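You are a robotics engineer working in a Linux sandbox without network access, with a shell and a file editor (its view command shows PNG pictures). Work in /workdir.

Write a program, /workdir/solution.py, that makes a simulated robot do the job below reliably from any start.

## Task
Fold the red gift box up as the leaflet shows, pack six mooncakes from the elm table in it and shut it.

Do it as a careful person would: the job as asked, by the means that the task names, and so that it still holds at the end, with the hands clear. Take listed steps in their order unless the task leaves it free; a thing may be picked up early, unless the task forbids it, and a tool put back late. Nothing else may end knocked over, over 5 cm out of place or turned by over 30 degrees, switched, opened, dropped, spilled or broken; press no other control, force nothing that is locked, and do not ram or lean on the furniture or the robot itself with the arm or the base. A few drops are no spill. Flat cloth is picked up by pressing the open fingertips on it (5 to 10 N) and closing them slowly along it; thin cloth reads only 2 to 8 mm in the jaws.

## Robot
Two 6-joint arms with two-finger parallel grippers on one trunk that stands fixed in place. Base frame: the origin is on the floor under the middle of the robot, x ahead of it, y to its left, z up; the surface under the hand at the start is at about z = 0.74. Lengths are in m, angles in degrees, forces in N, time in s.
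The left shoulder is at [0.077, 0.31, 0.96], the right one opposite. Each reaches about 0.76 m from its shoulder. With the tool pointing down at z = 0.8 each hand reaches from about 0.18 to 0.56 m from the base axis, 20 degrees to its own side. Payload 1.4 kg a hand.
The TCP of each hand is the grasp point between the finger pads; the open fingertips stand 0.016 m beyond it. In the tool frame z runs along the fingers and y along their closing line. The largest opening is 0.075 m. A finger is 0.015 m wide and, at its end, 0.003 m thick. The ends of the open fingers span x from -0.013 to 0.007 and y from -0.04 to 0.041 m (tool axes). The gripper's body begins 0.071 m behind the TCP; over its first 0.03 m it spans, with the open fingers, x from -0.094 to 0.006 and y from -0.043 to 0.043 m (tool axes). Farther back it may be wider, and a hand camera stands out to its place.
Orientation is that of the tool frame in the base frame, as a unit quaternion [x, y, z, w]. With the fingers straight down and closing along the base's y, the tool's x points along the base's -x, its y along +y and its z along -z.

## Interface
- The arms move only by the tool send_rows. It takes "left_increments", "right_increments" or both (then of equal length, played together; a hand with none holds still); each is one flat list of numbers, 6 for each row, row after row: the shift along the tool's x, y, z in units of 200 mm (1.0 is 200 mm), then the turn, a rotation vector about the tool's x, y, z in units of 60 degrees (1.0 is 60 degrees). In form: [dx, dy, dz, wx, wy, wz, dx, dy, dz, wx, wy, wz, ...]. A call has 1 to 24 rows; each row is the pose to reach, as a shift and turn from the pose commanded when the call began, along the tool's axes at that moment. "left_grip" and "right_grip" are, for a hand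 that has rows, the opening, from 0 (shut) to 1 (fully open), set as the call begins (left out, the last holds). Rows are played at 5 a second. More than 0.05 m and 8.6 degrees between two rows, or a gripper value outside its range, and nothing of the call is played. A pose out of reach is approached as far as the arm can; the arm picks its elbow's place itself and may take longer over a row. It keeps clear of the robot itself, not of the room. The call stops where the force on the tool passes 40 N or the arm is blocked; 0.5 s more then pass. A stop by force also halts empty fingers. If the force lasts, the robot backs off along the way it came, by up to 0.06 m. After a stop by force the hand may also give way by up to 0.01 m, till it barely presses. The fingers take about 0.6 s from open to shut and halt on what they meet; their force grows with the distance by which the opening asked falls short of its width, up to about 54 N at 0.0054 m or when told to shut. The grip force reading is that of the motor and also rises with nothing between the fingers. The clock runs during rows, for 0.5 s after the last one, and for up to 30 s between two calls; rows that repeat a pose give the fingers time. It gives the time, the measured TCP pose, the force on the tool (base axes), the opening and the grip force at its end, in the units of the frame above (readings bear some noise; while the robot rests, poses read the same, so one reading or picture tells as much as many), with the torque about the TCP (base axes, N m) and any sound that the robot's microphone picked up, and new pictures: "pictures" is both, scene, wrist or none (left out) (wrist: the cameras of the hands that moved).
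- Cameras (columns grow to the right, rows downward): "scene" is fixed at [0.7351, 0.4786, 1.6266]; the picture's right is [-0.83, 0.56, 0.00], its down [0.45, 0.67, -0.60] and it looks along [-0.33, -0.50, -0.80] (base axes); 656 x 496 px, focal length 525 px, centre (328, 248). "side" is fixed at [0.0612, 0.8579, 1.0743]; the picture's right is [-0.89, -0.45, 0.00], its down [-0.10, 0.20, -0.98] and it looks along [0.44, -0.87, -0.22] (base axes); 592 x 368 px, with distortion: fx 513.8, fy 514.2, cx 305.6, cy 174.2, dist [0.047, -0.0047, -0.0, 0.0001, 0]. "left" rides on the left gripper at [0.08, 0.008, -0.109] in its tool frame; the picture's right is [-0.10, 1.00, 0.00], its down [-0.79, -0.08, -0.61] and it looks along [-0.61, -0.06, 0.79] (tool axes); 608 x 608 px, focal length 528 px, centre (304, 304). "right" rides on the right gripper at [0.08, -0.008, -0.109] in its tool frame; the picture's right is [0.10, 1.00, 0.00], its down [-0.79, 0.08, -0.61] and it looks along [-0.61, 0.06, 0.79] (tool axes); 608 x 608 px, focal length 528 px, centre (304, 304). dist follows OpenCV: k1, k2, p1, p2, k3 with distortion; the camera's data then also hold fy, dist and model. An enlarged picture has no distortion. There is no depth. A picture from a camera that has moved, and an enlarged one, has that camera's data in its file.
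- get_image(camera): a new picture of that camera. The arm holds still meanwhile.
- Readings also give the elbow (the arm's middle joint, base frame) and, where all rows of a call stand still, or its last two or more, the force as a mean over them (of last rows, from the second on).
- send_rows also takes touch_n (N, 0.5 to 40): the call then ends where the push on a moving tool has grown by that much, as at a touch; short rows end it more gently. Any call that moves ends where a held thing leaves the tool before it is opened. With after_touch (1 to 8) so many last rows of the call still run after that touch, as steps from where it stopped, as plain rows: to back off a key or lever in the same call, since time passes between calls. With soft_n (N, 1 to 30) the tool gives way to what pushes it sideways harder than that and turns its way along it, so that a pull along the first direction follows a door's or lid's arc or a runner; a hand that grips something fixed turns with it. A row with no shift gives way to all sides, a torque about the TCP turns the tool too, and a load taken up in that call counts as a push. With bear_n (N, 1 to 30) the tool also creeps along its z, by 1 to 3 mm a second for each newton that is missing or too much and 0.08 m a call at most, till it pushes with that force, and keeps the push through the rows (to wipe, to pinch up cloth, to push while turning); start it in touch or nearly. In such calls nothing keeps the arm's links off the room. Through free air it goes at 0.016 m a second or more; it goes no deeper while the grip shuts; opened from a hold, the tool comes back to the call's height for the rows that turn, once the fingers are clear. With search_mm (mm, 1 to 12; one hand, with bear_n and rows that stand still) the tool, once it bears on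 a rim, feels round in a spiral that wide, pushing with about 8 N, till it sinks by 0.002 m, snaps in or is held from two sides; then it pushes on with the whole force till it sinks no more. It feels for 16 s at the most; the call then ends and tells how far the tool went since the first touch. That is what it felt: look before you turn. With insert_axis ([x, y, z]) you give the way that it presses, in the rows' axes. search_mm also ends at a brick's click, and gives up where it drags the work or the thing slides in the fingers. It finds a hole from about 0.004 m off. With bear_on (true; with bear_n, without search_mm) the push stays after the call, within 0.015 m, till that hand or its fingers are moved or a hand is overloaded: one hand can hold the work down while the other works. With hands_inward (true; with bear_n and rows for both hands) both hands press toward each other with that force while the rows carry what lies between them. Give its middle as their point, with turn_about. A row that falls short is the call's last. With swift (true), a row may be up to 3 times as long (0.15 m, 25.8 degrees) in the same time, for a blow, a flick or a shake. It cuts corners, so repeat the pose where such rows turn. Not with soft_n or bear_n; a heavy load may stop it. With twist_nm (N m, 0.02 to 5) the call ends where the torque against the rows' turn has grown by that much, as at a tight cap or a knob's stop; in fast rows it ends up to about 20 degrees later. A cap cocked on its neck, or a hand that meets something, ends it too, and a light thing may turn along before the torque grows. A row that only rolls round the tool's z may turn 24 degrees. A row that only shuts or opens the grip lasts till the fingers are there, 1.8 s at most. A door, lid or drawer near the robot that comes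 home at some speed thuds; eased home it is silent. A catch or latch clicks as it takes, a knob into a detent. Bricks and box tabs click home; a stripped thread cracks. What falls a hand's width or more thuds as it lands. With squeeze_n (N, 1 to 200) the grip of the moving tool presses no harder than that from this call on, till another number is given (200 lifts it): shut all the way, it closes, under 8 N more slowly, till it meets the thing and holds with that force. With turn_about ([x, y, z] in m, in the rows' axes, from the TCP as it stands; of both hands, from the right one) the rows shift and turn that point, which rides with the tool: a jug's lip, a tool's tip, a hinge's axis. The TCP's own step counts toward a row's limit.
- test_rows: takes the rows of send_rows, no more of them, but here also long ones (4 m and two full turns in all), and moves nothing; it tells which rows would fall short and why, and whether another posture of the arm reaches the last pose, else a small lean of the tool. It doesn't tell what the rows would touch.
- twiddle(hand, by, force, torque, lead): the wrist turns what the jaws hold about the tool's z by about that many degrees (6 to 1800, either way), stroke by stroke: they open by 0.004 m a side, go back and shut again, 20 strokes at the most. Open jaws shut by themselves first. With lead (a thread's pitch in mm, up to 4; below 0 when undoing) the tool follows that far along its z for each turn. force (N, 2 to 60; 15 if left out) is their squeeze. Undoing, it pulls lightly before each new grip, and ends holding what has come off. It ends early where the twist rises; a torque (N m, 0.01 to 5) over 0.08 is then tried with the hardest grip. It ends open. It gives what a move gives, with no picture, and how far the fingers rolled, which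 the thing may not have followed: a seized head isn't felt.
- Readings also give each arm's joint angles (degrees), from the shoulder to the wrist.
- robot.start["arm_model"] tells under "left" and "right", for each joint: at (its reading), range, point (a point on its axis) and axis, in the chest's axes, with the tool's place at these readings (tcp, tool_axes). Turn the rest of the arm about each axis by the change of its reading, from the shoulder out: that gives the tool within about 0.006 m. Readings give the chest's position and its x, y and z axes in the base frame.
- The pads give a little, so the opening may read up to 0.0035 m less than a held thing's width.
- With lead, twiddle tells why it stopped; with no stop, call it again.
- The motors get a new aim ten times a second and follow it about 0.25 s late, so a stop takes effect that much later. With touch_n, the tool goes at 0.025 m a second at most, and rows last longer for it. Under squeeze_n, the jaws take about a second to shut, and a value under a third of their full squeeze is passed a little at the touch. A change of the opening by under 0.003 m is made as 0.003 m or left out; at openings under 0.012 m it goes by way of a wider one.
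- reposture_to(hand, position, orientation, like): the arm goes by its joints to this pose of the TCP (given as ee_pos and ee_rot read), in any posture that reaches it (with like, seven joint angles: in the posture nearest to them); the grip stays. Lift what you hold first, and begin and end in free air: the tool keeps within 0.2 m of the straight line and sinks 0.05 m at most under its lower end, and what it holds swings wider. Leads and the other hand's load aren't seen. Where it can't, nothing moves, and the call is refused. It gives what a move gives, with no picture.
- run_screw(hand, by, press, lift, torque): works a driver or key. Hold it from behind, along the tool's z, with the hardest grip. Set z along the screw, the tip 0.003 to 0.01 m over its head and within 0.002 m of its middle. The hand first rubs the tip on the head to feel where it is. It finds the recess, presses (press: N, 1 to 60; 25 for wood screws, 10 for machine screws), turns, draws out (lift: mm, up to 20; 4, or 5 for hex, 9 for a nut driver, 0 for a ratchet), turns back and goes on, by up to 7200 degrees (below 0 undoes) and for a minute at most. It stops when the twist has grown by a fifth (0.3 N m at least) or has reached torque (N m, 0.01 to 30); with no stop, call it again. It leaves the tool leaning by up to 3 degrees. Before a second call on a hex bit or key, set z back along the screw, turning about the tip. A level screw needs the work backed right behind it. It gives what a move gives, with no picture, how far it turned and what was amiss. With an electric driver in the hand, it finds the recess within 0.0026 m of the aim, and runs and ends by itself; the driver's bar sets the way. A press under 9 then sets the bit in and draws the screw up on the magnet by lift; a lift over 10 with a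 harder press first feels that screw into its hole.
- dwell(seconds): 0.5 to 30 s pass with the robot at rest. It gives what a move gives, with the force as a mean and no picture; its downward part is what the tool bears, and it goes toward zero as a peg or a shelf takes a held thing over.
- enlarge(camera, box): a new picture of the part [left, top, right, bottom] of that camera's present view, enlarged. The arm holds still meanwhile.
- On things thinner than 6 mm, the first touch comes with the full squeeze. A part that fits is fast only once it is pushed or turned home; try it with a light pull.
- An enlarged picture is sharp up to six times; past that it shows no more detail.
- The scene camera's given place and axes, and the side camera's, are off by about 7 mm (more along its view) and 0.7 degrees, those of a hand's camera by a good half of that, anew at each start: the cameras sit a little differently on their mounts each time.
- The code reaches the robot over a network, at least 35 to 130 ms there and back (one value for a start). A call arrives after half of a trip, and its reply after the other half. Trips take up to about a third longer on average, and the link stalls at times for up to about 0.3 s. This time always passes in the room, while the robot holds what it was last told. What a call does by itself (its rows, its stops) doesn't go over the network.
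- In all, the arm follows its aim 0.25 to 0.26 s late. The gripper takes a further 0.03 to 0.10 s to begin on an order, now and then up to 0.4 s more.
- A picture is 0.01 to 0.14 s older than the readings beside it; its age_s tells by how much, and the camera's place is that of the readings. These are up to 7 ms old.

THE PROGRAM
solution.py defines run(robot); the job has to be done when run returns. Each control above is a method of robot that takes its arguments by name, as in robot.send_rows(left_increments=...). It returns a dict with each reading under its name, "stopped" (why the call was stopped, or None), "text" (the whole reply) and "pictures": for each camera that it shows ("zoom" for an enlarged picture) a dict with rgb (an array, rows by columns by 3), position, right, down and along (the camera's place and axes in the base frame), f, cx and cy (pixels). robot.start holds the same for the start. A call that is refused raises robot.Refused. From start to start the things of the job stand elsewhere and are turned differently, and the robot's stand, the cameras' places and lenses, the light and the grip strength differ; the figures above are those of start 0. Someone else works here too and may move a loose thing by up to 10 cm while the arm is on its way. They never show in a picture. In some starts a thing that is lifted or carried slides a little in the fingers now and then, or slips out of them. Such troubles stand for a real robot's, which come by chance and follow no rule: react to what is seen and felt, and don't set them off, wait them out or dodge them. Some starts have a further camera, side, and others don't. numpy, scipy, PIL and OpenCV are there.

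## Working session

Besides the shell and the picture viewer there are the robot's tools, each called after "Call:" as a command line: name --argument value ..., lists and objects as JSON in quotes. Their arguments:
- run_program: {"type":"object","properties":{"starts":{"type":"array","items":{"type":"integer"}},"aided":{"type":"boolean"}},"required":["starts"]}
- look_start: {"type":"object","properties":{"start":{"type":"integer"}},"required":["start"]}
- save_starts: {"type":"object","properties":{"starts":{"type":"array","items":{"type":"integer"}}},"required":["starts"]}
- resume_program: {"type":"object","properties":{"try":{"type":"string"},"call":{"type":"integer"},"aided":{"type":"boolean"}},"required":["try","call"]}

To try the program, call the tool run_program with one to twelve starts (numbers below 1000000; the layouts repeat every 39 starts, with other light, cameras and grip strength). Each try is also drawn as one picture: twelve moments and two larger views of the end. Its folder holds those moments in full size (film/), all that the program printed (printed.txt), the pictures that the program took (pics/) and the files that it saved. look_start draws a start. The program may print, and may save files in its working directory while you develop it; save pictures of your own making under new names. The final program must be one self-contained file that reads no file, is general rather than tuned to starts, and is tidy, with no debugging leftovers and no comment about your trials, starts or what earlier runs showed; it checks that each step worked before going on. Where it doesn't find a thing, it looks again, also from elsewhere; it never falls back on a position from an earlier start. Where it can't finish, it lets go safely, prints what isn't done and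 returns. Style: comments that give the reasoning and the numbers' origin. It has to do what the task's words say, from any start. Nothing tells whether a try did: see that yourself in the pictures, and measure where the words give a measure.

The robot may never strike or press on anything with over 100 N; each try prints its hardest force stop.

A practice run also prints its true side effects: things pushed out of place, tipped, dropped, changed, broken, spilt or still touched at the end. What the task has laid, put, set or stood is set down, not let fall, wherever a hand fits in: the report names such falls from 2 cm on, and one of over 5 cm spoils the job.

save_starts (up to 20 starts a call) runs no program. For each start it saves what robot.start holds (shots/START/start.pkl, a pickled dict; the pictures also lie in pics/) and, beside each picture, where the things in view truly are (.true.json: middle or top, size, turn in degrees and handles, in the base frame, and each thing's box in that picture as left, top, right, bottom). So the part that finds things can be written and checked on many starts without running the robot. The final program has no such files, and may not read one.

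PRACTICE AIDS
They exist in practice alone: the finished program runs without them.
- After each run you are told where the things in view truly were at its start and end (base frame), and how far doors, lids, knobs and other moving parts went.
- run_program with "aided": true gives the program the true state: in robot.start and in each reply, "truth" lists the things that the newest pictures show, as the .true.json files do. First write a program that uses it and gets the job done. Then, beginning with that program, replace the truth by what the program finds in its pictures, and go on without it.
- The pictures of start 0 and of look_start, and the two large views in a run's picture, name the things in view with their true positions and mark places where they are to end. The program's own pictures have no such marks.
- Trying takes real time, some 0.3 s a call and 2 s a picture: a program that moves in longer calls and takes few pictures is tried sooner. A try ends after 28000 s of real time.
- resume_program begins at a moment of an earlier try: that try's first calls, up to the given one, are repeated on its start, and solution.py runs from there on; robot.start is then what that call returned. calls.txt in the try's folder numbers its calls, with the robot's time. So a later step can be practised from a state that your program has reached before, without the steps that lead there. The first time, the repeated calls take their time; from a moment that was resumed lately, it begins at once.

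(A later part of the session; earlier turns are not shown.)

```bash
cd /workdir; cat dev/core.py dev/model.py dev/shape.py dev/rig0.py dev/rig1.py
```

```text
import copy
import functools
import itertools

import numpy as np
import cv2
from scipy.optimize import least_squares
from scipy.spatial.distance import cdist
from scipy.spatial.transform import Rotation

X, Y, Z = np.eye(3)
SIDES = ("left", "right")


def unit(v):
    v = np.asarray(v, float)
    return v / np.linalg.norm(v)


def rot(vector):
    """Rotation matrix of a rotation vector in radians."""
    return cv2.Rodrigues(np.asarray(vector, float))[0]


def turn(axis, degrees):
    return rot(unit(axis) * np.radians(degrees))


def rotvec(matrix):
    return Rotation.from_matrix(matrix).as_rotvec()


def pose(rotation=None, position=(0, 0, 0)):
    T = np.eye(4)
    if rotation is not None:
        T[:3, :3] = rotation
    T[:3, 3] = position
    return T


def inverse(T):
    return pose(T[:3, :3].T, -T[:3, :3].T @ T[:3, 3])


def apply(T, points):
    return np.asarray(points, float) @ T[:3, :3].T + T[:3, 3]


def about(point, rotation):
    """The motion that turns about a point."""
    point = np.asarray(point, float)
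    return pose(rotation, point - rotation @ point)


def nudge(six):
    return pose(rot(six[3:6]), six[:3])


def blend(A, B, share):
    R = A[:3, :3] @ rot(share * rotvec(A[:3, :3].T @ B[:3, :3]))
    return pose(R, A[:3, 3] + share * (B[:3, 3] - A[:3, 3]))


def gap(A, B):
    """Distance in metres and angle in degrees between two poses."""
    return (np.linalg.norm(A[:3, 3] - B[:3, 3]),
            np.degrees(np.linalg.norm(rotvec(A[:3, :3].T @ B[:3, :3]))))


def aim(along, camera_side):
    """Tool axes with the fingers along a direction and the tool's x (the camera) toward a side."""
    z = unit(along)
    x = unit(np.asarray(camera_side, float) - z * np.dot(camera_side, z))
    return np.column_stack([x, np.cross(z, x), z])


def angle_about(a, b, axis):
    return np.degrees(np.arctan2(np.dot(np.cross(a, b), axis),
                                 np.dot(a, b) - np.dot(a, axis) * np.dot(b, axis)))


class Chain:
    """The six joints of an arm, from robot.start["arm_model"]."""

    def __init__(self, model, chest):
        used = [0, 1, 3, 4, 5, 6]
        self.used = used
        self.at = np.array(model["at"])[used]
        self.range = np.array(model["range"])[used]
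        self.point = apply(chest, np.array(model["point"])[used])
        self.axis = np.array([unit(chest[:3, :3] @ model["axis"][k]) for k in used])
        axes = Rotation.from_matrix(np.array(model["tool_axes"]).T).as_matrix()
        self.tool = chest @ pose(axes, model["tcp"])
        p, a = self.point, self.axis
        # The last two axes meet in the wrist point, which makes the inverse a closed form.
        self.wrist = p[5] + a[5] * np.dot(p[4] - p[5], a[5])
        self.wrist_in_tool = apply(inverse(self.tool), self.wrist)

    def frames(self, q):
        T, out = np.eye(4), []
        for point, axis, angle in zip(self.point, self.axis, np.radians(q - self.at)):
            T = T @ about(point, rot(axis * angle))
            out.append(T)
        return out

    def forward(self, q):
        return self.frames(q)[-1] @ self.tool

    def lines(self, q):
        """Points on the joints' axes and their directions at these angles."""
        frames = self.frames(q)
        return (np.array([apply(F, p) for F, p in zip(frames, self.point)]),
                np.array([F[:3, :3] @ a for F, a in zip(frames, self.axis)]))

    def weight_torques(self, q):
        """What each joint carries (N m), for the link masses of a light arm of this size."""
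        p, a = self.lines(q)
        T = self.forward(q)
        centres = np.array([(p[1] + p[2]) / 2, (p[2] + p[3]) / 2, (p[3] + p[4]) / 2,
                            apply(T, self.wrist_in_tool), apply(T, [-0.044, 0, -0.09])])
        weights = -9.81 * np.outer([1.5, 1.0, 0.5, 0.4, 0.75], Z)
        return np.array([0.0] + [np.cross(centres[j - 1:] - p[j], weights[j - 1:]).sum(0) @ a[j]
                                 for j in range(1, 6)])

    def joints(self, T):
        """Joint angles (elbow up) for a tool pose, or None beyond the arm's length."""
        p, a = self.point, self.axis
        wrist = apply(T, self.wrist_in_tool)
        q = np.zeros(6)
        q[0] = angle_about(self.wrist - p[0], wrist - p[0], a[0])
        back = about(p[0], turn(a[0], -q[0]))
        T, wrist, n = back @ T, apply(back, wrist), a[1]
        link = T[:3, 2] - n * np.dot(T[:3, 2], n)
        if np.linalg.norm(link) < 1e-3:
            return None
        pitch = angle_about(self.wrist - p[3], link, n)
        reach = wrist - turn(n, pitch) @ (self.wrist - p[3]) - p[1]
        upper, fore = p[2] - p[1], p[3] - p[2]
        lu, lf, d = (np.linalg.norm(np.cross(v, n)) for v in (upper, fore, reach))
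        bend = (d * d - lu * lu - lf * lf) / (2 * lu * lf)
        if abs(bend) > 1:
            return None
        elbow = np.degrees(np.arccos(bend)) - angle_about(upper, fore, n)
        q[1] = angle_about(upper + turn(n, elbow) @ fore, reach, n)
        q[2] = elbow * np.sign(np.dot(a[2], n))
        q[3] = (pitch - q[1] - elbow) * np.sign(np.dot(a[3], n))
        R = turn(n, -pitch) @ T[:3, :3]
        q[4] = angle_about(self.tool[:3, 2], R[:, 2], a[4])
        q[5] = angle_about(self.tool[:3, 0], turn(a[4], -q[4]) @ R[:, 0], a[5])
        middle = self.range.mean(1)
        return (self.at + q - middle + 180) % 360 - 180 + middle

    def margin(self, T):
        """Degrees left to the nearest joint limit; negative where the pose is out of reach."""
        q = self.joints(T)
        if q is None:
            return -90.0
        return float(min((q - self.range[:, 0]).min(), (self.range[:, 1] - q).min()))


class View:
    """A picture with its pinhole model; T is the camera's pose (x right, y down, z along)."""

    def __init__(self, data):
        self.rgb = data.get("rgb")
        self.f, self.centre = data["f"], np.array([data["cx"], data["cy"]], float)
        axes = np.column_stack([data["right"], data["down"], data["along"]])
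        self.T = pose(Rotation.from_matrix(axes).as_matrix(), data["position"])

    def project(self, points, T=None):
        local = apply(inverse(self.T if T is None else T), points)
        # Pixel centres lie at whole numbers in the array, at halves in the camera's data.
        return self.f * local[..., :2] / np.maximum(local[..., 2:], 1e-3) + self.centre - 0.5

    def rays(self, pixels, T=None):
        flat = (np.asarray(pixels, float) + 0.5 - self.centre) / self.f
        local = np.concatenate([flat, np.ones_like(flat[..., :1])], -1)
        return local @ (self.T if T is None else T)[:3, :3].T

    def on_level(self, pixels, height, T=None):
        T = self.T if T is None else T
        rays = self.rays(pixels, T)
        return T[:3, 3] + rays * (height - T[2, 3]) / rays[..., 2:]


# ---------------------------------------------------------------------------------------------
# The carton. Box frame: origin on the table under the middle of the floor panel, y toward the
# lid, z up. Outlines are the die line of the flat blank in mm; creases lie in the card's
# middle plane.

MM = 0.001
CARD = 2.7 * MM


def mirrored(half):
    return list(half) + [(-x, y) for x, y in half[::-1]]


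def die_line():
    """name: (parent, point on the crease, crease axis that folds the panel up, outline)."""
    panels = {
        "floor": (None, (0, 0), X, mirrored([(96.4, -74.1), (96.4, 74.2)])),
        "front": ("floor", (0, -74.1), -X, mirrored([(97.9, -115.2), (97.9, -74.1)])),
        "rim": ("front", (0, -115.2), -X, mirrored([(94.1, -121.9), (94.1, -115.2)])),
        "inner": ("rim", (0, -121.9), -X, mirrored([(90.9, -162), (94.1, -121.9)])),
        "back": ("floor", (0, 74.2), X, mirrored([(96.4, 74.2), (96.4, 115.2)])),
        "lid": ("back", (0, 115.2), X, mirrored([(92.5, 115.2), (92.5, 253.1)])),
        "flap": ("lid", (0, 253.1), X, mirrored([(87, 253.1), (75.5, 285.6)])),
    }
    halves = {
        "side": ("floor", (96.4, 0), -Y, [(96.4, -70.7), (137.5, -70.7), (137.5, 70.7), (96.4, 70.7)]),
        "front ear": ("side", (118, -70.7), -X,
                      [(100, -70.7), (100, -124.8), (125.7, -124.8), (135.6, -104.8), (135.6, -70.7)]),
        "back ear": ("side", (118, 70.7), X,
                     [(100, 70.7), (135.6, 70.7), (135.6, 98.9), (125.6, 118.8), (100, 118.8)]),
        "wing": ("lid", (92.2, 184), -Y, [(92.2, 121.1), (96.9, 122.1), (101.9, 124.4), (110.7, 132.9),
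                                          (117.9, 143.5), (125, 157.4), (125, 233.5), (92.2, 245.9)]),
    }
    for name, (parent, (x, y), axis, outline) in halves.items():
        for s in (1, -1):
            panels[name, s] = ((parent, s) if parent in halves else parent, (s * x, y), axis * [1, s, 1],
                               [(s * a, b) for a, b in outline[::s]])
    return {name: (parent, np.array([*point, 1.35]) * MM, axis, np.array(outline) * MM)
            for name, (parent, point, axis, outline) in panels.items()}


PANELS = die_line()
NAMES = list(PANELS)
CREASES = NAMES[1:]


def lineage(name):
    """The creases between a panel and the floor."""
    return [] if name == "floor" else [name] + lineage(PANELS[name][0])


def fold(angles):
    """Each panel's motion from its place in the flat blank, for crease angles in degrees."""
    out = {"floor": np.eye(4)}
    for name in CREASES:
        parent, point, axis, _ = PANELS[name]
        out[name] = out[parent] @ about(point, turn(axis, angles.get(name, 0.0)))
    return out


def cut_edges(spacing=3 * MM):
    """Points along the cut edges of the flat blank: place, outward normal, panel number."""
    def covered(p):
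        return any(cv2.pointPolygonTest((o / MM).astype(np.float32), tuple(p / MM), False) >= 0
                   for *_, o in PANELS.values())

    def tab(name, p):
        return name == "inner" and p[1] < -161 * MM and 34 * MM < abs(p[0]) < 72 * MM

    lines = [(name, a, b) for name, (*_, o) in PANELS.items() for a, b in zip(o, np.roll(o, -1, 0))]
    rows = []
    for name, a, b in lines:
        count = int(np.linalg.norm(b - a) / spacing)
        normal = unit([b[1] - a[1], a[0] - b[0]])
        for share in (np.arange(count) + 0.5) / max(count, 1):
            p = a + share * (b - a)
            if not covered(p + 2 * MM * normal) and not tab(name, p):
                rows.append([*p, *normal, NAMES.index(name)])
    for s in (1, -1):
        for x in s * np.arange(39, 69, 3) * MM:
            rows += [[x, -164.9 * MM, 0, -1, NAMES.index("inner")],
                     [x, -65.9 * MM, 0, -1, 0], [x, -70.7 * MM, 0, 1, 0]]
    rows = np.array(rows)
    flat = np.zeros((len(rows), 1))
    return np.hstack([rows[:, :2], flat]), np.hstack([rows[:, 2:4], flat]), rows[:, 4].astype(int)


EDGE_AT, EDGE_OUT, EDGE_PANEL = cut_edges()


# ---------------------------------------------------------------------------------------------
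# The robot's shape as balls (x, y, z, radius), for choosing poses that touch nothing.

TIP = pose(None, [0, 0, 16 * MM])     # the fingertips' middle in the tool frame
JAWS = 0.075
STIFFNESS = np.array([80, 80, 80, 10, 10, 10.0])     # N m per rad: torque over command minus reading


def finger_balls():
    """One finger in the tip frame, its inner face at y = 0: a wedge that widens away from the camera."""
    balls = []
    for back in (2, 7, 13, 20, 28, 37, 47, 58, 70):
        radius = np.interp(back, [0, 26, 70], [1.5, 3.8, 11])
        heel = np.interp(back, [0, 46, 61, 70], [-6, -40, -55, -88]) + radius
        count = 2 + int((6 - radius - heel) / (radius + 5))
        balls += [(x, radius, -back, radius) for x in np.linspace(6 - radius, heel, count)]
    return np.array(balls) * MM


FINGER = finger_balls()
PALM = MM * np.array([(x, y, -96, 15) for x in (-80, -56, -32, -8) for y in (-30, -10, 10, 30)]
                     + [(-44, 0, z, 32) for z in (-125, -150, -180)]
                     + [(10, 0, -160, 12), (36, 0, -152, 12), (62, 0, -144, 12), (90, 0, -136, 22)])


def hand_balls(T, width):
    fingers = FINGER + [0, width / 2, 0, 0]
    balls = np.vstack([fingers, fingers * [1, -1, 1, 1], PALM])
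    return np.column_stack([apply(T, balls[:, :3]), balls[:, 3]])


def arm_balls(chain, q):
    """The wrist's motor, the forearm and the upper arm."""
    p, a = chain.lines(q)
    wrist = p[5] + a[5] * np.dot(p[4] - p[5], a[5])
    centres = ([wrist + 0.035 * a[4], wrist + 0.068 * a[4], (wrist + 0.05 * a[4] + p[3]) / 2]
               + [p[3] + (p[2] - p[3]) * u for u in (0, 0.2, 0.4, 0.6, 0.8, 1)]
               + [p[2] + (p[1] - p[2]) * u for u in (0.25, 0.5, 0.75)])
    return np.column_stack([centres, [0.032] * 3 + [0.04] * 9])


def coarse(balls):
    """Enough of a hand's and arm's balls to tell the distance between two arms."""
    return balls[[0, 12, 20, 26, 31, 35, 36, 48, 56, 62, 67, 71, 72, 75, 84, 87] + list(range(88, len(balls)))]


def between(a, b):
    return (cdist(a[:, :3], b[:, :3]) - a[:, 3:] - b[:, 3]).min()


def from_trunk(balls):
    """Room left to the beam and the arms' feet, as wide as the robot's own check takes them."""
    x, y, z, r = balls.T
    beam = np.hypot(np.maximum(x - 0.162, 0), np.maximum(np.maximum(0.775 - z, z - 0.858), 0))
    feet = np.sqrt((x - 0.06) ** 2 + (abs(y) - 0.3) ** 2 + np.maximum(z - 0.96, 0) ** 2) - 0.07
    return (np.minimum(beam, feet) - r).min()


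def panel_sides():
    """Each panel as eight half planes (normal x, normal y, offset)."""
    out = []
    for *_, outline in PANELS.values():
        normals = np.array([unit([b[1] - a[1], a[0] - b[0]]) for a, b in zip(outline, np.roll(outline, -1, 0))])
        out.append(np.resize(np.column_stack([normals, (normals * outline).sum(1)]), (8, 3)))
    return np.array(out)


PANEL_SIDES = panel_sides()


def from_panels(motions, balls):
    """The distance of each ball from each panel."""
    local = (balls[:, :3] - motions[:, None, :3, 3]) @ motions[:, :3, :3]
    beside = (PANEL_SIDES[..., :2] @ local[..., :2].transpose(0, 2, 1) - PANEL_SIDES[..., 2:]).max(1)
    return np.hypot(np.maximum(beside, 0), np.maximum(abs(local[..., 2] - CARD / 2) - CARD / 2, 0)) - balls[:, 3]
import pickle
class H:
    pass
class Rig:
    def __init__(self,robot,saved=None):
        self.robot=robot; self.log=[]; self.n=0
        s=robot.start
        self.h={}
        if saved:
            saved=pickle.loads(saved); self.__dict__.update({k:v for k,v in saved.items() if k!='h'})
            b=Belief(); b.__dict__=self.b; self.b=b
            for k,d in list(self.cams.items()): v=View.__new__(View); v.__dict__=d; self.cams[k]=v
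        else:
            self.model=s['arm_model']; self.chest=pose(np.array(s['chest axes']).T,s['chest position'])
        for side in SIDES:
            h=H(); h.side=side; h.chain=Chain(self.model[side],self.chest); self.h[side]=h
        self.take(s)
        for side in SIDES:
            self.h[side].cmd=saved['h'][side] if saved else self.h[side].read.copy()
        self.out=open('out.txt','w')
    def say(self,*a):
        print(self.n,*[np.round(x,4).tolist() if isinstance(x,(np.ndarray,float,np.floating)) else x for x in a],file=self.out,flush=True)
    def checkpoint(self,name):
        d={k:v for k,v in self.__dict__.items() if k not in('robot','log','h','out','last')}
        d['h']={s:self.h[s].cmd for s in SIDES}
        d['b']=d['b'].__dict__; d['cams']={k:v.__dict__ for k,v in d['cams'].items()}; pickle.dump(d,open('cp_%s.pkl'%name,'wb')); self.say('checkpoint',name,'call',self.n)
    def take(self,r):
        self.last=r
        for side,h in self.h.items():
            if side+'_ee_pos' in r:
                h.read=pose(Rotation.from_quat(r[side+'_ee_rot']).as_matrix(),r[side+'_ee_pos'])
                h.q=np.array(r[side+'_joint angles'])[h.chain.used]
                h.force=np.array(r.get(side+'_mean force',r[side+'_ft_force'])); h.width=r[side+'_width']; h.torque=np.array(r[side+'_wrist_torque'])
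    def call(self,name,**kw):
        r=getattr(self.robot,name)(**kw); self.n+=1
        self.take(r)
        if r.get('stopped'): self.say('STOPPED',r['stopped'])
        for k in r:
            if 'sound' in k or 'heard' in k: self.say(k,r[k])
        self.log.append(dict(B=getattr(self,'B',None),rest=dict(getattr(self,'rest',{})),now=dict(getattr(self,'now',{})),n=self.n,name=name,kw=kw,r={k:v for k,v in r.items() if k!='pictures'},cmd={s:h.cmd.copy() for s,h in self.h.items()},read={s:h.read.copy() for s,h in self.h.items()},q={s:h.q.copy() for s,h in self.h.items()}))
        return r
    def dump(self):
        pickle.dump(self.log,open('log.pkl','wb'))
    def line(self,A,B,step=0.03,deg=7.0):
        d,a=gap(A,B); n=max(1,int(np.ceil(max(d/step,a/deg))))
        return [blend(A,B,(k+1)/n) for k in range(n)]
    def play(self,paths,grips=None,pictures='none',**kw):
        n=max(len(p) for p in paths.values())
        paths={s:list(p)+[p[-1]]*(n-len(p)) for s,p in paths.items()}
        for k in range(0,n,24):
            args=dict(kw); 
            for s,p in paths.items():
                h=self.h[s]; back=inverse(h.cmd); rows=[]
                for T in p[k:k+24]:
                    D=back@T; rows+=list(D[:3,3]/0.2)+list(rotvec(D[:3,:3])/np.radians(60))
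                args[s+'_increments']=[float(v) for v in rows]
                h.cmd=p[k:k+24][-1].copy()
                if grips and s in grips and k==0: args[s+'_grip']=grips[s]
            if k+24>=n and pictures!='none': args['pictures']=pictures
            r=self.call('send_rows',**args)
            if r['stopped'] or any('out of reach' in k for k in r):
                for s in paths: self.h[s].cmd=self.h[s].read.copy()
                break
        return r
    def go(self,side,*targets,step=0.03,deg=7.0,grip=None,hold=0,**kw):
        path=[];A=self.h[side].cmd
        for T in targets:
            m=self.h[side].chain.margin(T)
            if m<0: self.say('UNREACHABLE',side,T[:3,3],m)
            path+=self.line(A,T,step,deg);A=T
        return self.play({side:path+[A]*hold},None if grip is None else {side:grip},**kw)
    def radial(self,side,p,tilt=0,roll=0,lean=0):
        c=self.h[side].chain
        u=np.array(p,float)-c.point[0];u[2]=0;u=unit(u)
        R=turn(u,lean)@aim(u*np.sin(np.radians(tilt))-Z*np.cos(np.radians(tilt)),-u)@turn(Z,roll)
        return pose(R,p)
def truth_box(r):
    for t in r['truth']:
        if t['name']=='red gift box': return pose(turn(Z,t['yaw']),[t['centre'][0],t['centre'][1],0.74])
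def angles(r):
    return {t['name'][13:]:t['now'] for t in r.get('truth',[]) if 'now' in t}

KJ=np.array([80,80,80,10,10,10.])
TIP=pose(None,[0,0,0.016])
def P(R,x,y,z): return pose(R,np.array([x,y,z])/1000)
def dirn(az,tilt):
    a,t=np.radians([az,tilt]); return np.array([np.cos(a)*np.sin(t),np.sin(a)*np.sin(t),-np.cos(t)])
def hor(az): return dirn(az,90)
class Short(Exception): pass
class Rig2(Rig):
    def view(self,cam,r=None):
        r=r or self.last; v=View(r['pictures'][cam]); v.hand=None
        if cam in SIDES:
            h=self.h[cam]; v.hand=h; v.q=h.chain.joints(h.read); v.mount=inverse(h.read)@v.T; v.width=h.width
        return v
    def fresh(self,side):
        i=self.b.part[side,'play']; self.b.x[i]=0; self.b.forget(i,self.b.spread[i])
    def calibrate(self):
        b=self.b=Belief(); B=truth_box(self.robot.start)
        b['box']=[*B[:3,3],0,0,np.arctan2(B[1,0],B[0,0])]; b.forget(b.part['box'],[.001,.001,.0005,.001,.001,.005])
        self.B=B
        for side,sg in (('left',1),('right',-1)):
            self.go(side,self.radial(side,[0.25,0.4*sg,0.95]))
        for side,sg in (('left',1),('right',-1)):
            for (y,z,tilt,roll) in ((40-sg*110,200,15,0),(40-sg*60,170,25,50*sg),(40-sg*110,130,15,-40*sg)):
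                p=apply(B,[0,y/1000,z/1000]); p[0]=min(p[0],0.42)
                self.go(side,self.radial(side,p,tilt,roll),grip=1,hold=1,pictures='wrist')
                self.fresh(side); v=self.view(side)
                self.say(side,b.see_fingertips(v),see_flat(b,v),np.degrees(b[side,'zero']).round(1),(b[side,'mount']*1000).round(1))
            self.fresh(side)
            self.go(side,self.radial(side,[0.25,0.4*sg,0.95]))
        self.B=b.box()
    def corr(self,side,T,sign):
        h=self.h[side]; q=h.chain.joints(T)
        if q is None: raise RuntimeError('unreachable %s %s'%(side,T[:3,3]))
        return h.chain.forward(q+sign*self.b.joint_errors(h,q))
    def w(self,side,T,F=(0,0,0),off=(0,0,0)):
        c=self.h[side].chain; W=self.corr(side,self.B@T@inverse(TIP),-1); q=c.joints(W); p,a=c.lines(q)
        return c.forward(q+np.degrees(np.cross(a,apply(W,TIP[:3,3]+off)-p)@(self.B[:3,:3]@np.array(F,float))/KJ))
    def at(self,side): return inverse(self.B)@self.corr(side,self.h[side].read,1)@TIP
    def check(self,r):
        bad=[v for k,v in r.items() if 'out of reach' in k]
        if bad: self.say('SHORT',bad); self.call('get_image',camera='scene'); raise Short()
    def mv(self,side,*Ts,quiet=False,**kw):
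        r=self.go(side,*[self.w(side,T) for T in Ts],**kw); self.check(r)
        if not quiet: self.rep(side,r,Ts[-1])
        return r
    def push(self,side,T,F,step=0.008,hold=1,off=(0,0,0),**kw):
        r=self.go(side,self.w(side,T,F,off),step=step,hold=hold,**kw); self.check(r); self.rep(side,r,T); return r
    def rep(self,side,r,T):
        a=self.at(side); tb=truth_box(r) if 'truth' in r else None
        self.say(side[0],(T[:3,3]*1000).round().astype(int),'err',((a-T)[:3,3]*1000).round(1),'F',(self.B[:3,:3].T@self.h[side].force).round(1),'M',(self.B[:3,:3].T@self.h[side].torque).round(2),'rot',np.degrees(rotvec(a[:3,:3]@T[:3,:3].T)).round(1),'w',round(self.h[side].width*1000,1),r.get(side+'_grasp_force'),{k:round(v) for k,v in angles(r).items() if abs(v)>0.5} or '',*(['box',((inverse(self.B)@tb)[:2,3]*1000).round().astype(int),round(angle_about(self.B[:3,0],tb[:3,0],Z)),[t['tilt'] for t in r['truth'] if t['name']=='red gift box'][0]] if tb is not None else []))
    def zoom(self,p,half=0.12,cam='scene'):
        v=View(self.robot.start['pictures'][cam]) if cam in self.robot.start.get('pictures',{}) and not hasattr(self,'cams') else self.cams[cam]
        w=apply(self.B,np.array(p)/1000); c=v.project(w); s=half*v.f/np.linalg.norm(w-v.T[:3,3])
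        return self.call('enlarge',camera=cam,box=[float(x) for x in (c[0]-s*1.3,c[1]-s,c[0]+s*1.3,c[1]+s)])
    def keepcams(self):
        self.cams={k:{a:b for a,b in v.items() if a!='rgb'} for k,v in self.robot.start['pictures'].items()}
        self.cams={k:View(v) for k,v in self.cams.items()}
def start(robot):
    g=Rig2(robot,SAVED)
    if SAVED is None: g.keepcams(); g.calibrate(); g.checkpoint('cal')
    return g
def run(robot):
    g=start(robot)
    try: work(g)
    except Short: pass
    finally: g.dump()
def both(g,paths,tag='',**kw):
    """paths: side -> list of (T,F,off) in box frame"""
    P_={}
    for s,p in paths.items():
        A=g.h[s].cmd; out=[]
        for T,F,off in p:
            W=g.w(s,T,F,off); out+=g.line(A,W,kw.get('step',0.02),6); A=W
        P_[s]=out
    kw.pop('step',None)
    hold=kw.pop('hold',0); n=max(len(p) for p in P_.values())
    for s,p in P_.items():
        if len(p)<n:
            q=[g.h[s].cmd]+p; P_[s]=[blend(q[min(int(u),len(p)-1)],q[min(int(u),len(p)-1)+1],u-min(int(u),len(p)-1)) for u in np.linspace(0,len(p),n+1)[1:]]
        P_[s]=P_[s]+P_[s][-1:]*hold
    r=g.play(P_,**kw); g.check(r)
    o=[tag]
    for s,p in paths.items():
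        a=g.at(s); T=p[-1][0]
        o+=[s[0],'err',((a-T)[:3,3]*1000).round().astype(int),'F',est_force(g,s).round().astype(int)]
    tb=truth_box(r) if 'truth' in r else None
    if tb is not None: o+=['box',((inverse(g.B)@tb)[:2,3]*1000).round().astype(int),round(angle_about(g.B[:3,0],tb[:3,0],Z))]+[(round(t['centre'][2]*1000-741),t['tilt']) for t in r['truth'] if t['name']=='red gift box']
    g.say(*o,short(angles(r)))
    return r
def short(a): return ' '.join('%s=%d'%(''.join(w[0] for w in k.split()) if ' ' in k else k,round(v)) for k,v in sorted(a.items()) if abs(v)>0.5)
def est_force(g,s):
    h=g.h[s]; c=h.chain; q=c.joints(h.read); p,a=c.lines(q); J=np.cross(a,apply(h.read,TIP[:3,3])-p)
    w=1/np.array([.5,.5,.5,.1,.1,.1]); tau=KJ*np.radians(c.joints(h.cmd)-q)
    return g.B[:3,:3].T@np.linalg.lstsq(J*w[:,None],tau*w,rcond=None)[0]
```

```bash
cd /workdir; cat dev/rig2.py
```

```text
class Short(Exception):
    pass


class Key:
    """A pose of the fingertips in the box frame, and what holds there."""

    def __init__(self, T, width=0.0, force=(0, 0, 0), at=(0, 0, 0), folds=None, touch=(), floor=np.eye(4)):
        self.T, self.width, self.folds, self.touch, self.floor = T, width, folds or {}, touch, floor
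        self.force, self.at = np.array(force, float), np.array(at, float)

    def but(self, shift=(0, 0, 0), back=0.0, **changes):
        other = copy.copy(self)
        other.T = pose(None, shift) @ self.T @ pose(None, -back * Z)
        other.__dict__.update(changes)
        return other


def heading(azimuth, tilt=90):
    a, t = np.radians([azimuth, tilt])
    return np.array([np.cos(a) * np.sin(t), np.sin(a) * np.sin(t), -np.cos(t)])


def on_panel(name, along, out, up=0.0):
    """A point of the flat blank by its place along a crease, out from it and over the card's middle."""
    _, point, axis, _ = PANELS[name]
    return point + along * axis + out * np.cross(Z, axis) + up * Z


def grasp(name, along, out, slant, flip):
    """The fingers on a flat panel's faces, pointing at its crease and slanted along it."""
    axis = PANELS[name][2]
    z = turn(Z, slant) @ np.cross(axis, Z)
    return pose(np.column_stack([np.cross(flip * Z, z), flip * Z, z]), on_panel(name, along, out))


class Cell(Rig):
    def view(self,cam,r=None):
        r=r or self.last; v=View(r['pictures'][cam]); v.hand=None
        if cam in SIDES:
            h=self.h[cam]; v.hand=h; v.q=h.chain.joints(h.read); v.mount=inverse(h.read)@v.T; v.width=h.width
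        return v

    def take(self,r):
        Rig.take(self,r)
        if not hasattr(self,'now'): self.now={}
        self.now.update(true_folds(r))

    def truly(self, side, T, sign=1):
        """From the tool pose that is read to the true one, or back."""
        h = self.h[side]
        q = h.chain.joints(T)
        return None if q is None else h.chain.forward(q + sign * self.b.joint_errors(h, q))

    def at(self, side):
        return inverse(self.B) @ self.truly(side, self.h[side].read) @ TIP

    def angles_for(self, side, key, exact=True):
        """True and commanded joint angles for a key: the soft joints give its force by their lag."""
        h = self.h[side]
        W = self.B @ key.T
        q = h.chain.joints(W @ inverse(TIP))
        if q is None:
            return None, None
        command = q - self.b.joint_errors(h, q) if exact else q
        if np.any(key.force):
            p, a = h.chain.lines(q)
            torques = np.cross(a, apply(W, key.at) - p) @ self.B[:3, :3] @ key.force
            command = command + np.degrees(torques / STIFFNESS)
        return q, command

    def balls(self, side, q, width):
        chain = self.h[side].chain
        return np.vstack([hand_balls(chain.forward(q) @ TIP, width), arm_balls(chain, q)])

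    def body(self, side):
        h = self.h[side]
        return np.vstack([coarse(self.balls(side, h.chain.joints(T), h.width)) for T in (h.read, h.cmd)])

    def placed(self, folds):
        key = tuple(round({**self.rest, **folds}.get(name, 0)) for name in CREASES)
        if key not in self.cache:
            self.cache[key] = np.array(list(fold(dict(zip(CREASES, key))).values()))
        return self.cache[key]

    def room(self, side, keys, enough=-9.0, explain=False):
        """The smallest margin along these keys, 1 where all is ample, and the balls that they sweep."""
        chain, worst, swept, why = self.h[side].chain, 9.0, [], None
        for key in keys:
            q, command = self.angles_for(side, key, False)
            if q is None:
                return (-9.0, 'reach') if explain else (-9.0, None)
            both = np.array([q, command])
            spare = np.minimum(both - chain.range[:, 0], chain.range[:, 1] - both).min(0)
            margins = {'joints': ((spare - [3, 3, 12, 3, 8, 3]) / [12, 12, 25, 12, 12, 12]).min()}
            margins['lag'] = (20.5 - abs(command - q).max()) / 4
            if min(margins.values()) > enough:
                balls = self.balls(side, q, key.width)
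                aimed = self.balls(side, command, key.width) if np.any(key.force) else balls
                swept += [coarse(balls), coarse(aimed)]
                local = np.column_stack([apply(inverse(self.B), balls[:, :3]), balls[:, 3]])[:-8]
                # The fingers' ends are meant to touch; farther back an error of angle counts for more.
                back = np.linalg.norm(local[:, :3] - key.T[:3, 3], axis=1) - key.width / 2
                need = np.interp(back, [0.01, 0.1], [0.002, 0.012])
                rest = np.ones(len(local), bool)
                rest[:12] = rest[36:48] = False
                margins['trunk'] = (from_trunk(aimed[:-8]) - 0.006) / 0.02
                margins['table'] = ((local[:, 2] - local[:, 3]) / need)[rest].min()
                if len(self.things):
                    margins['things'] = between(balls[:-6], self.things) / 0.02
                spaces = from_panels(key.floor @ self.placed(key.folds), local) / need
                for name, d in zip(NAMES, spaces):
                    margins[name] = d[2 * len(FINGER):].min() if name in key.touch else d[rest].min() if key.touch else d.min()
            if min(margins.values()) < worst:
                worst = min(margins.values()); why = min(margins, key=margins.get), keys.index(key)
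            if worst < enough:
                break
        if explain: return round(worst,2), why
        return worst, np.vstack(swept) if swept else None

    def rank(self, make, grid, sides=SIDES, top=12, must=True):
        """The roomiest ways to do a step, of all that the grid of its parameters spans."""
        found, enough = [], -1.5
        for side, *values in itertools.product(sides, *grid):
            keys = make(*values)
            worst, swept = self.room(side, keys, enough)
            if worst > enough:
                found.append((min(worst, 1) + 0.1 * min(worst, 2), side, values, keys, swept))
                if len(found) > top:
                    found = sorted(found, key=lambda f: -f[0])[:top]
                    enough = max(enough, min(found[-1][0] / 1.1, 0.99))
        if not found and must: self.say('NOTHING'); raise Short()
        return sorted(found, key=lambda f: -f[0])

    def check(self,r):
        bad=[v for k,v in r.items() if 'out of reach' in k]
        if bad: self.say('SHORT',bad); self.call('get_image',camera='scene'); raise Short()

    def joint_path(self, side, ends, step=0.03, turn_step=7.0, joint_step=20):
        """Rows through commanded joint angles."""
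        h = self.h[side]
        path, q = [], h.chain.joints(h.cmd)
        for end in ends:
            probe = [h.chain.forward(q + (end - q) * u) for u in np.linspace(0, 1, 7)]
            d, a = np.max([gap(A, B) for A, B in zip(probe, probe[1:])], 0) * 6
            count = max(1, int(np.ceil(max(d / step, a / turn_step, abs(end - q).max() / joint_step))))
            path += [h.chain.forward(q + (end - q) * (k + 1) / count) for k in range(count)]
            q = end
        return path

    def do(self, side, *keys, step=0.02, turn_step=6.0, joint_step=20, grip=None, hold=0, tag=None, **options):
        ends = [self.angles_for(side, key)[1] for key in keys]
        if any(e is None for e in ends): self.say('UNREACHABLE',tag); raise Short()
        path = self.joint_path(side, ends, step, turn_step, joint_step)
        r = self.play({side: path + path[-1:] * int(hold)}, None if grip is None else {side: min(grip / JAWS, 1)}, **options)
        self.check(r)
        if tag is not None: self.report(side, keys[-1], tag)
        return r

    def report(self, side, key, tag):
        r=self.last; tb=truth_box(r) if 'truth' in r else None
        o=[tag,side[0],'err',((self.at(side)-key.T)[:3,3]*1000).round().astype(int),'F',est_force(self,side).round().astype(int),'w',round(self.h[side].width*1000),round(r.get(side+'_grasp_force',0))]
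        if tb is not None: o+=['box',((inverse(self.B)@tb)[:2,3]*1000).round().astype(int),round(angle_about(self.B[:3,0],tb[:3,0],Z))]+[(round(t['centre'][2]*1000-741),t['tilt']) for t in r['truth'] if t['name']=='red gift box']
        self.say(*o,short(angles(r)))

    def travel(self, side, key, grip=None, **options):
        """To a key through free air: straight by the joints where that is clear, else over the top."""
        h = self.h[side]
        here, other = self.at(side), self.body(SIDES[side == "left"])
        width = max(h.width, key.width)
        best = None
        for height, aside in itertools.product((0, 0.08, 0.13, 0.19, 0.25), (0, 0.12)):
            stops = [Key(T, width).but((0, 0, max(height - T[2, 3], 0))) for T in (here, key.T)]
            if aside:
                middle = (self.B @ stops[0].T)[:3, 3] / 2 + (self.B @ stops[1].T)[:3, 3] / 2
                stops.insert(1, Key(inverse(self.B) @ self.radial(side, [min(middle[0], 0.4), 0.3 * np.sign(h.chain.point[0, 1]), max(middle[2], 0.88)]), width))
            ends = [self.angles_for(side, k)[1] for k in stops + [key]]
            stops, ends = [k for k, e in zip(stops, ends) if e is not None], [e for e in ends if e is not None]
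            path = self.joint_path(side, ends, 0.02, 12)
            probes = [Key(inverse(self.B) @ self.truly(side, T) @ TIP, width) for T in path[1:-2]] or [key]
            worst, swept = self.room(side, probes)
            score = min(worst, between(swept, other) / 0.06, 0.8) - height - aside if swept is not None else -9
            if best is None or score > best[0]:
                best = score, stops, height, aside
            if score > 0.79 - height - aside:
                break
        if best[0] < 0: self.say('TIGHT TRAVEL',side,best[0],best[2:])
        return self.do(side, *best[1], key, step=0.04, turn_step=7.5, grip=key.width if grip is None else grip, **options)

    def park(self, side):
        sign = np.sign(self.h[side].chain.point[0, 1])
        self.travel(side, Key(inverse(self.B) @ self.radial(side, [0.3, 0.36 * sign, 0.93]), self.h[side].width))

    def sync(self, *cams):
        for cam in cams or ('scene',):
            r = self.call('get_image', camera=cam)
            if truth_box(r) is not None: self.B = truth_box(r)
        self.rest.update(self.now); self.say('sync',self.B[:2,3],round(np.degrees(np.arctan2(self.B[1,0],self.B[0,0]))),' '.join('%s=%d'%(ABBR[k],round(v)) for k,v in self.rest.items() if abs(v)>0.5))

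    def zoom(self,p=(0,0,0),half=0.16,cam='scene'):
        v=self.cams[cam]; w=apply(self.B,np.array(p)/1000); c=v.project(w); s=half*v.f/np.linalg.norm(w-v.T[:3,3])
        return self.call('enlarge',camera=cam,box=[float(x) for x in (max(c[0]-s*1.3,0),max(c[1]-s,0),min(c[0]+s*1.3,2*v.centre[0]),min(c[1]+s,2*v.centre[1]))])

    calibrate=Rig2.calibrate; fresh=Rig2.fresh; keepcams=Rig2.keepcams

TRUE={'front wall':'front','wall top':'rim','inner wall':'inner','back wall':'back','lid':'lid','lid flap':'flap'}
for n_,s_ in (('right',1),('left',-1)): TRUE.update({n_+' side':('side',s_),n_+' front ear':('front ear',s_),n_+' back ear':('back ear',s_),n_+' lid wing':('wing',s_)})
ABBR={v:(''.join(w[0] for w in k.split()) if ' ' in k else k) for k,v in TRUE.items()}
def true_folds(r): return {TRUE[k]:v for k,v in angles(r).items()}
def run(robot):
    g=Cell(robot,SAVED); g.cache={}
    if SAVED is None: g.keepcams(); g.calibrate()
    if not hasattr(g,'rest'): g.rest={}
    if not hasattr(g,'things'): g.things=np.zeros((0,4))
    if SAVED is None:
        g.things=np.array([[*t['centre'],0.027] for t in robot.start['truth'] if t['name']=='mooncake']); g.checkpoint('cal')
    import time; t0=time.time()
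    try: work(g)
    except Short: pass
    finally: g.say('real',round(time.time()-t0),'cpu',round(time.process_time())); g.cache={}; g.checkpoint('end'); g.dump()
```

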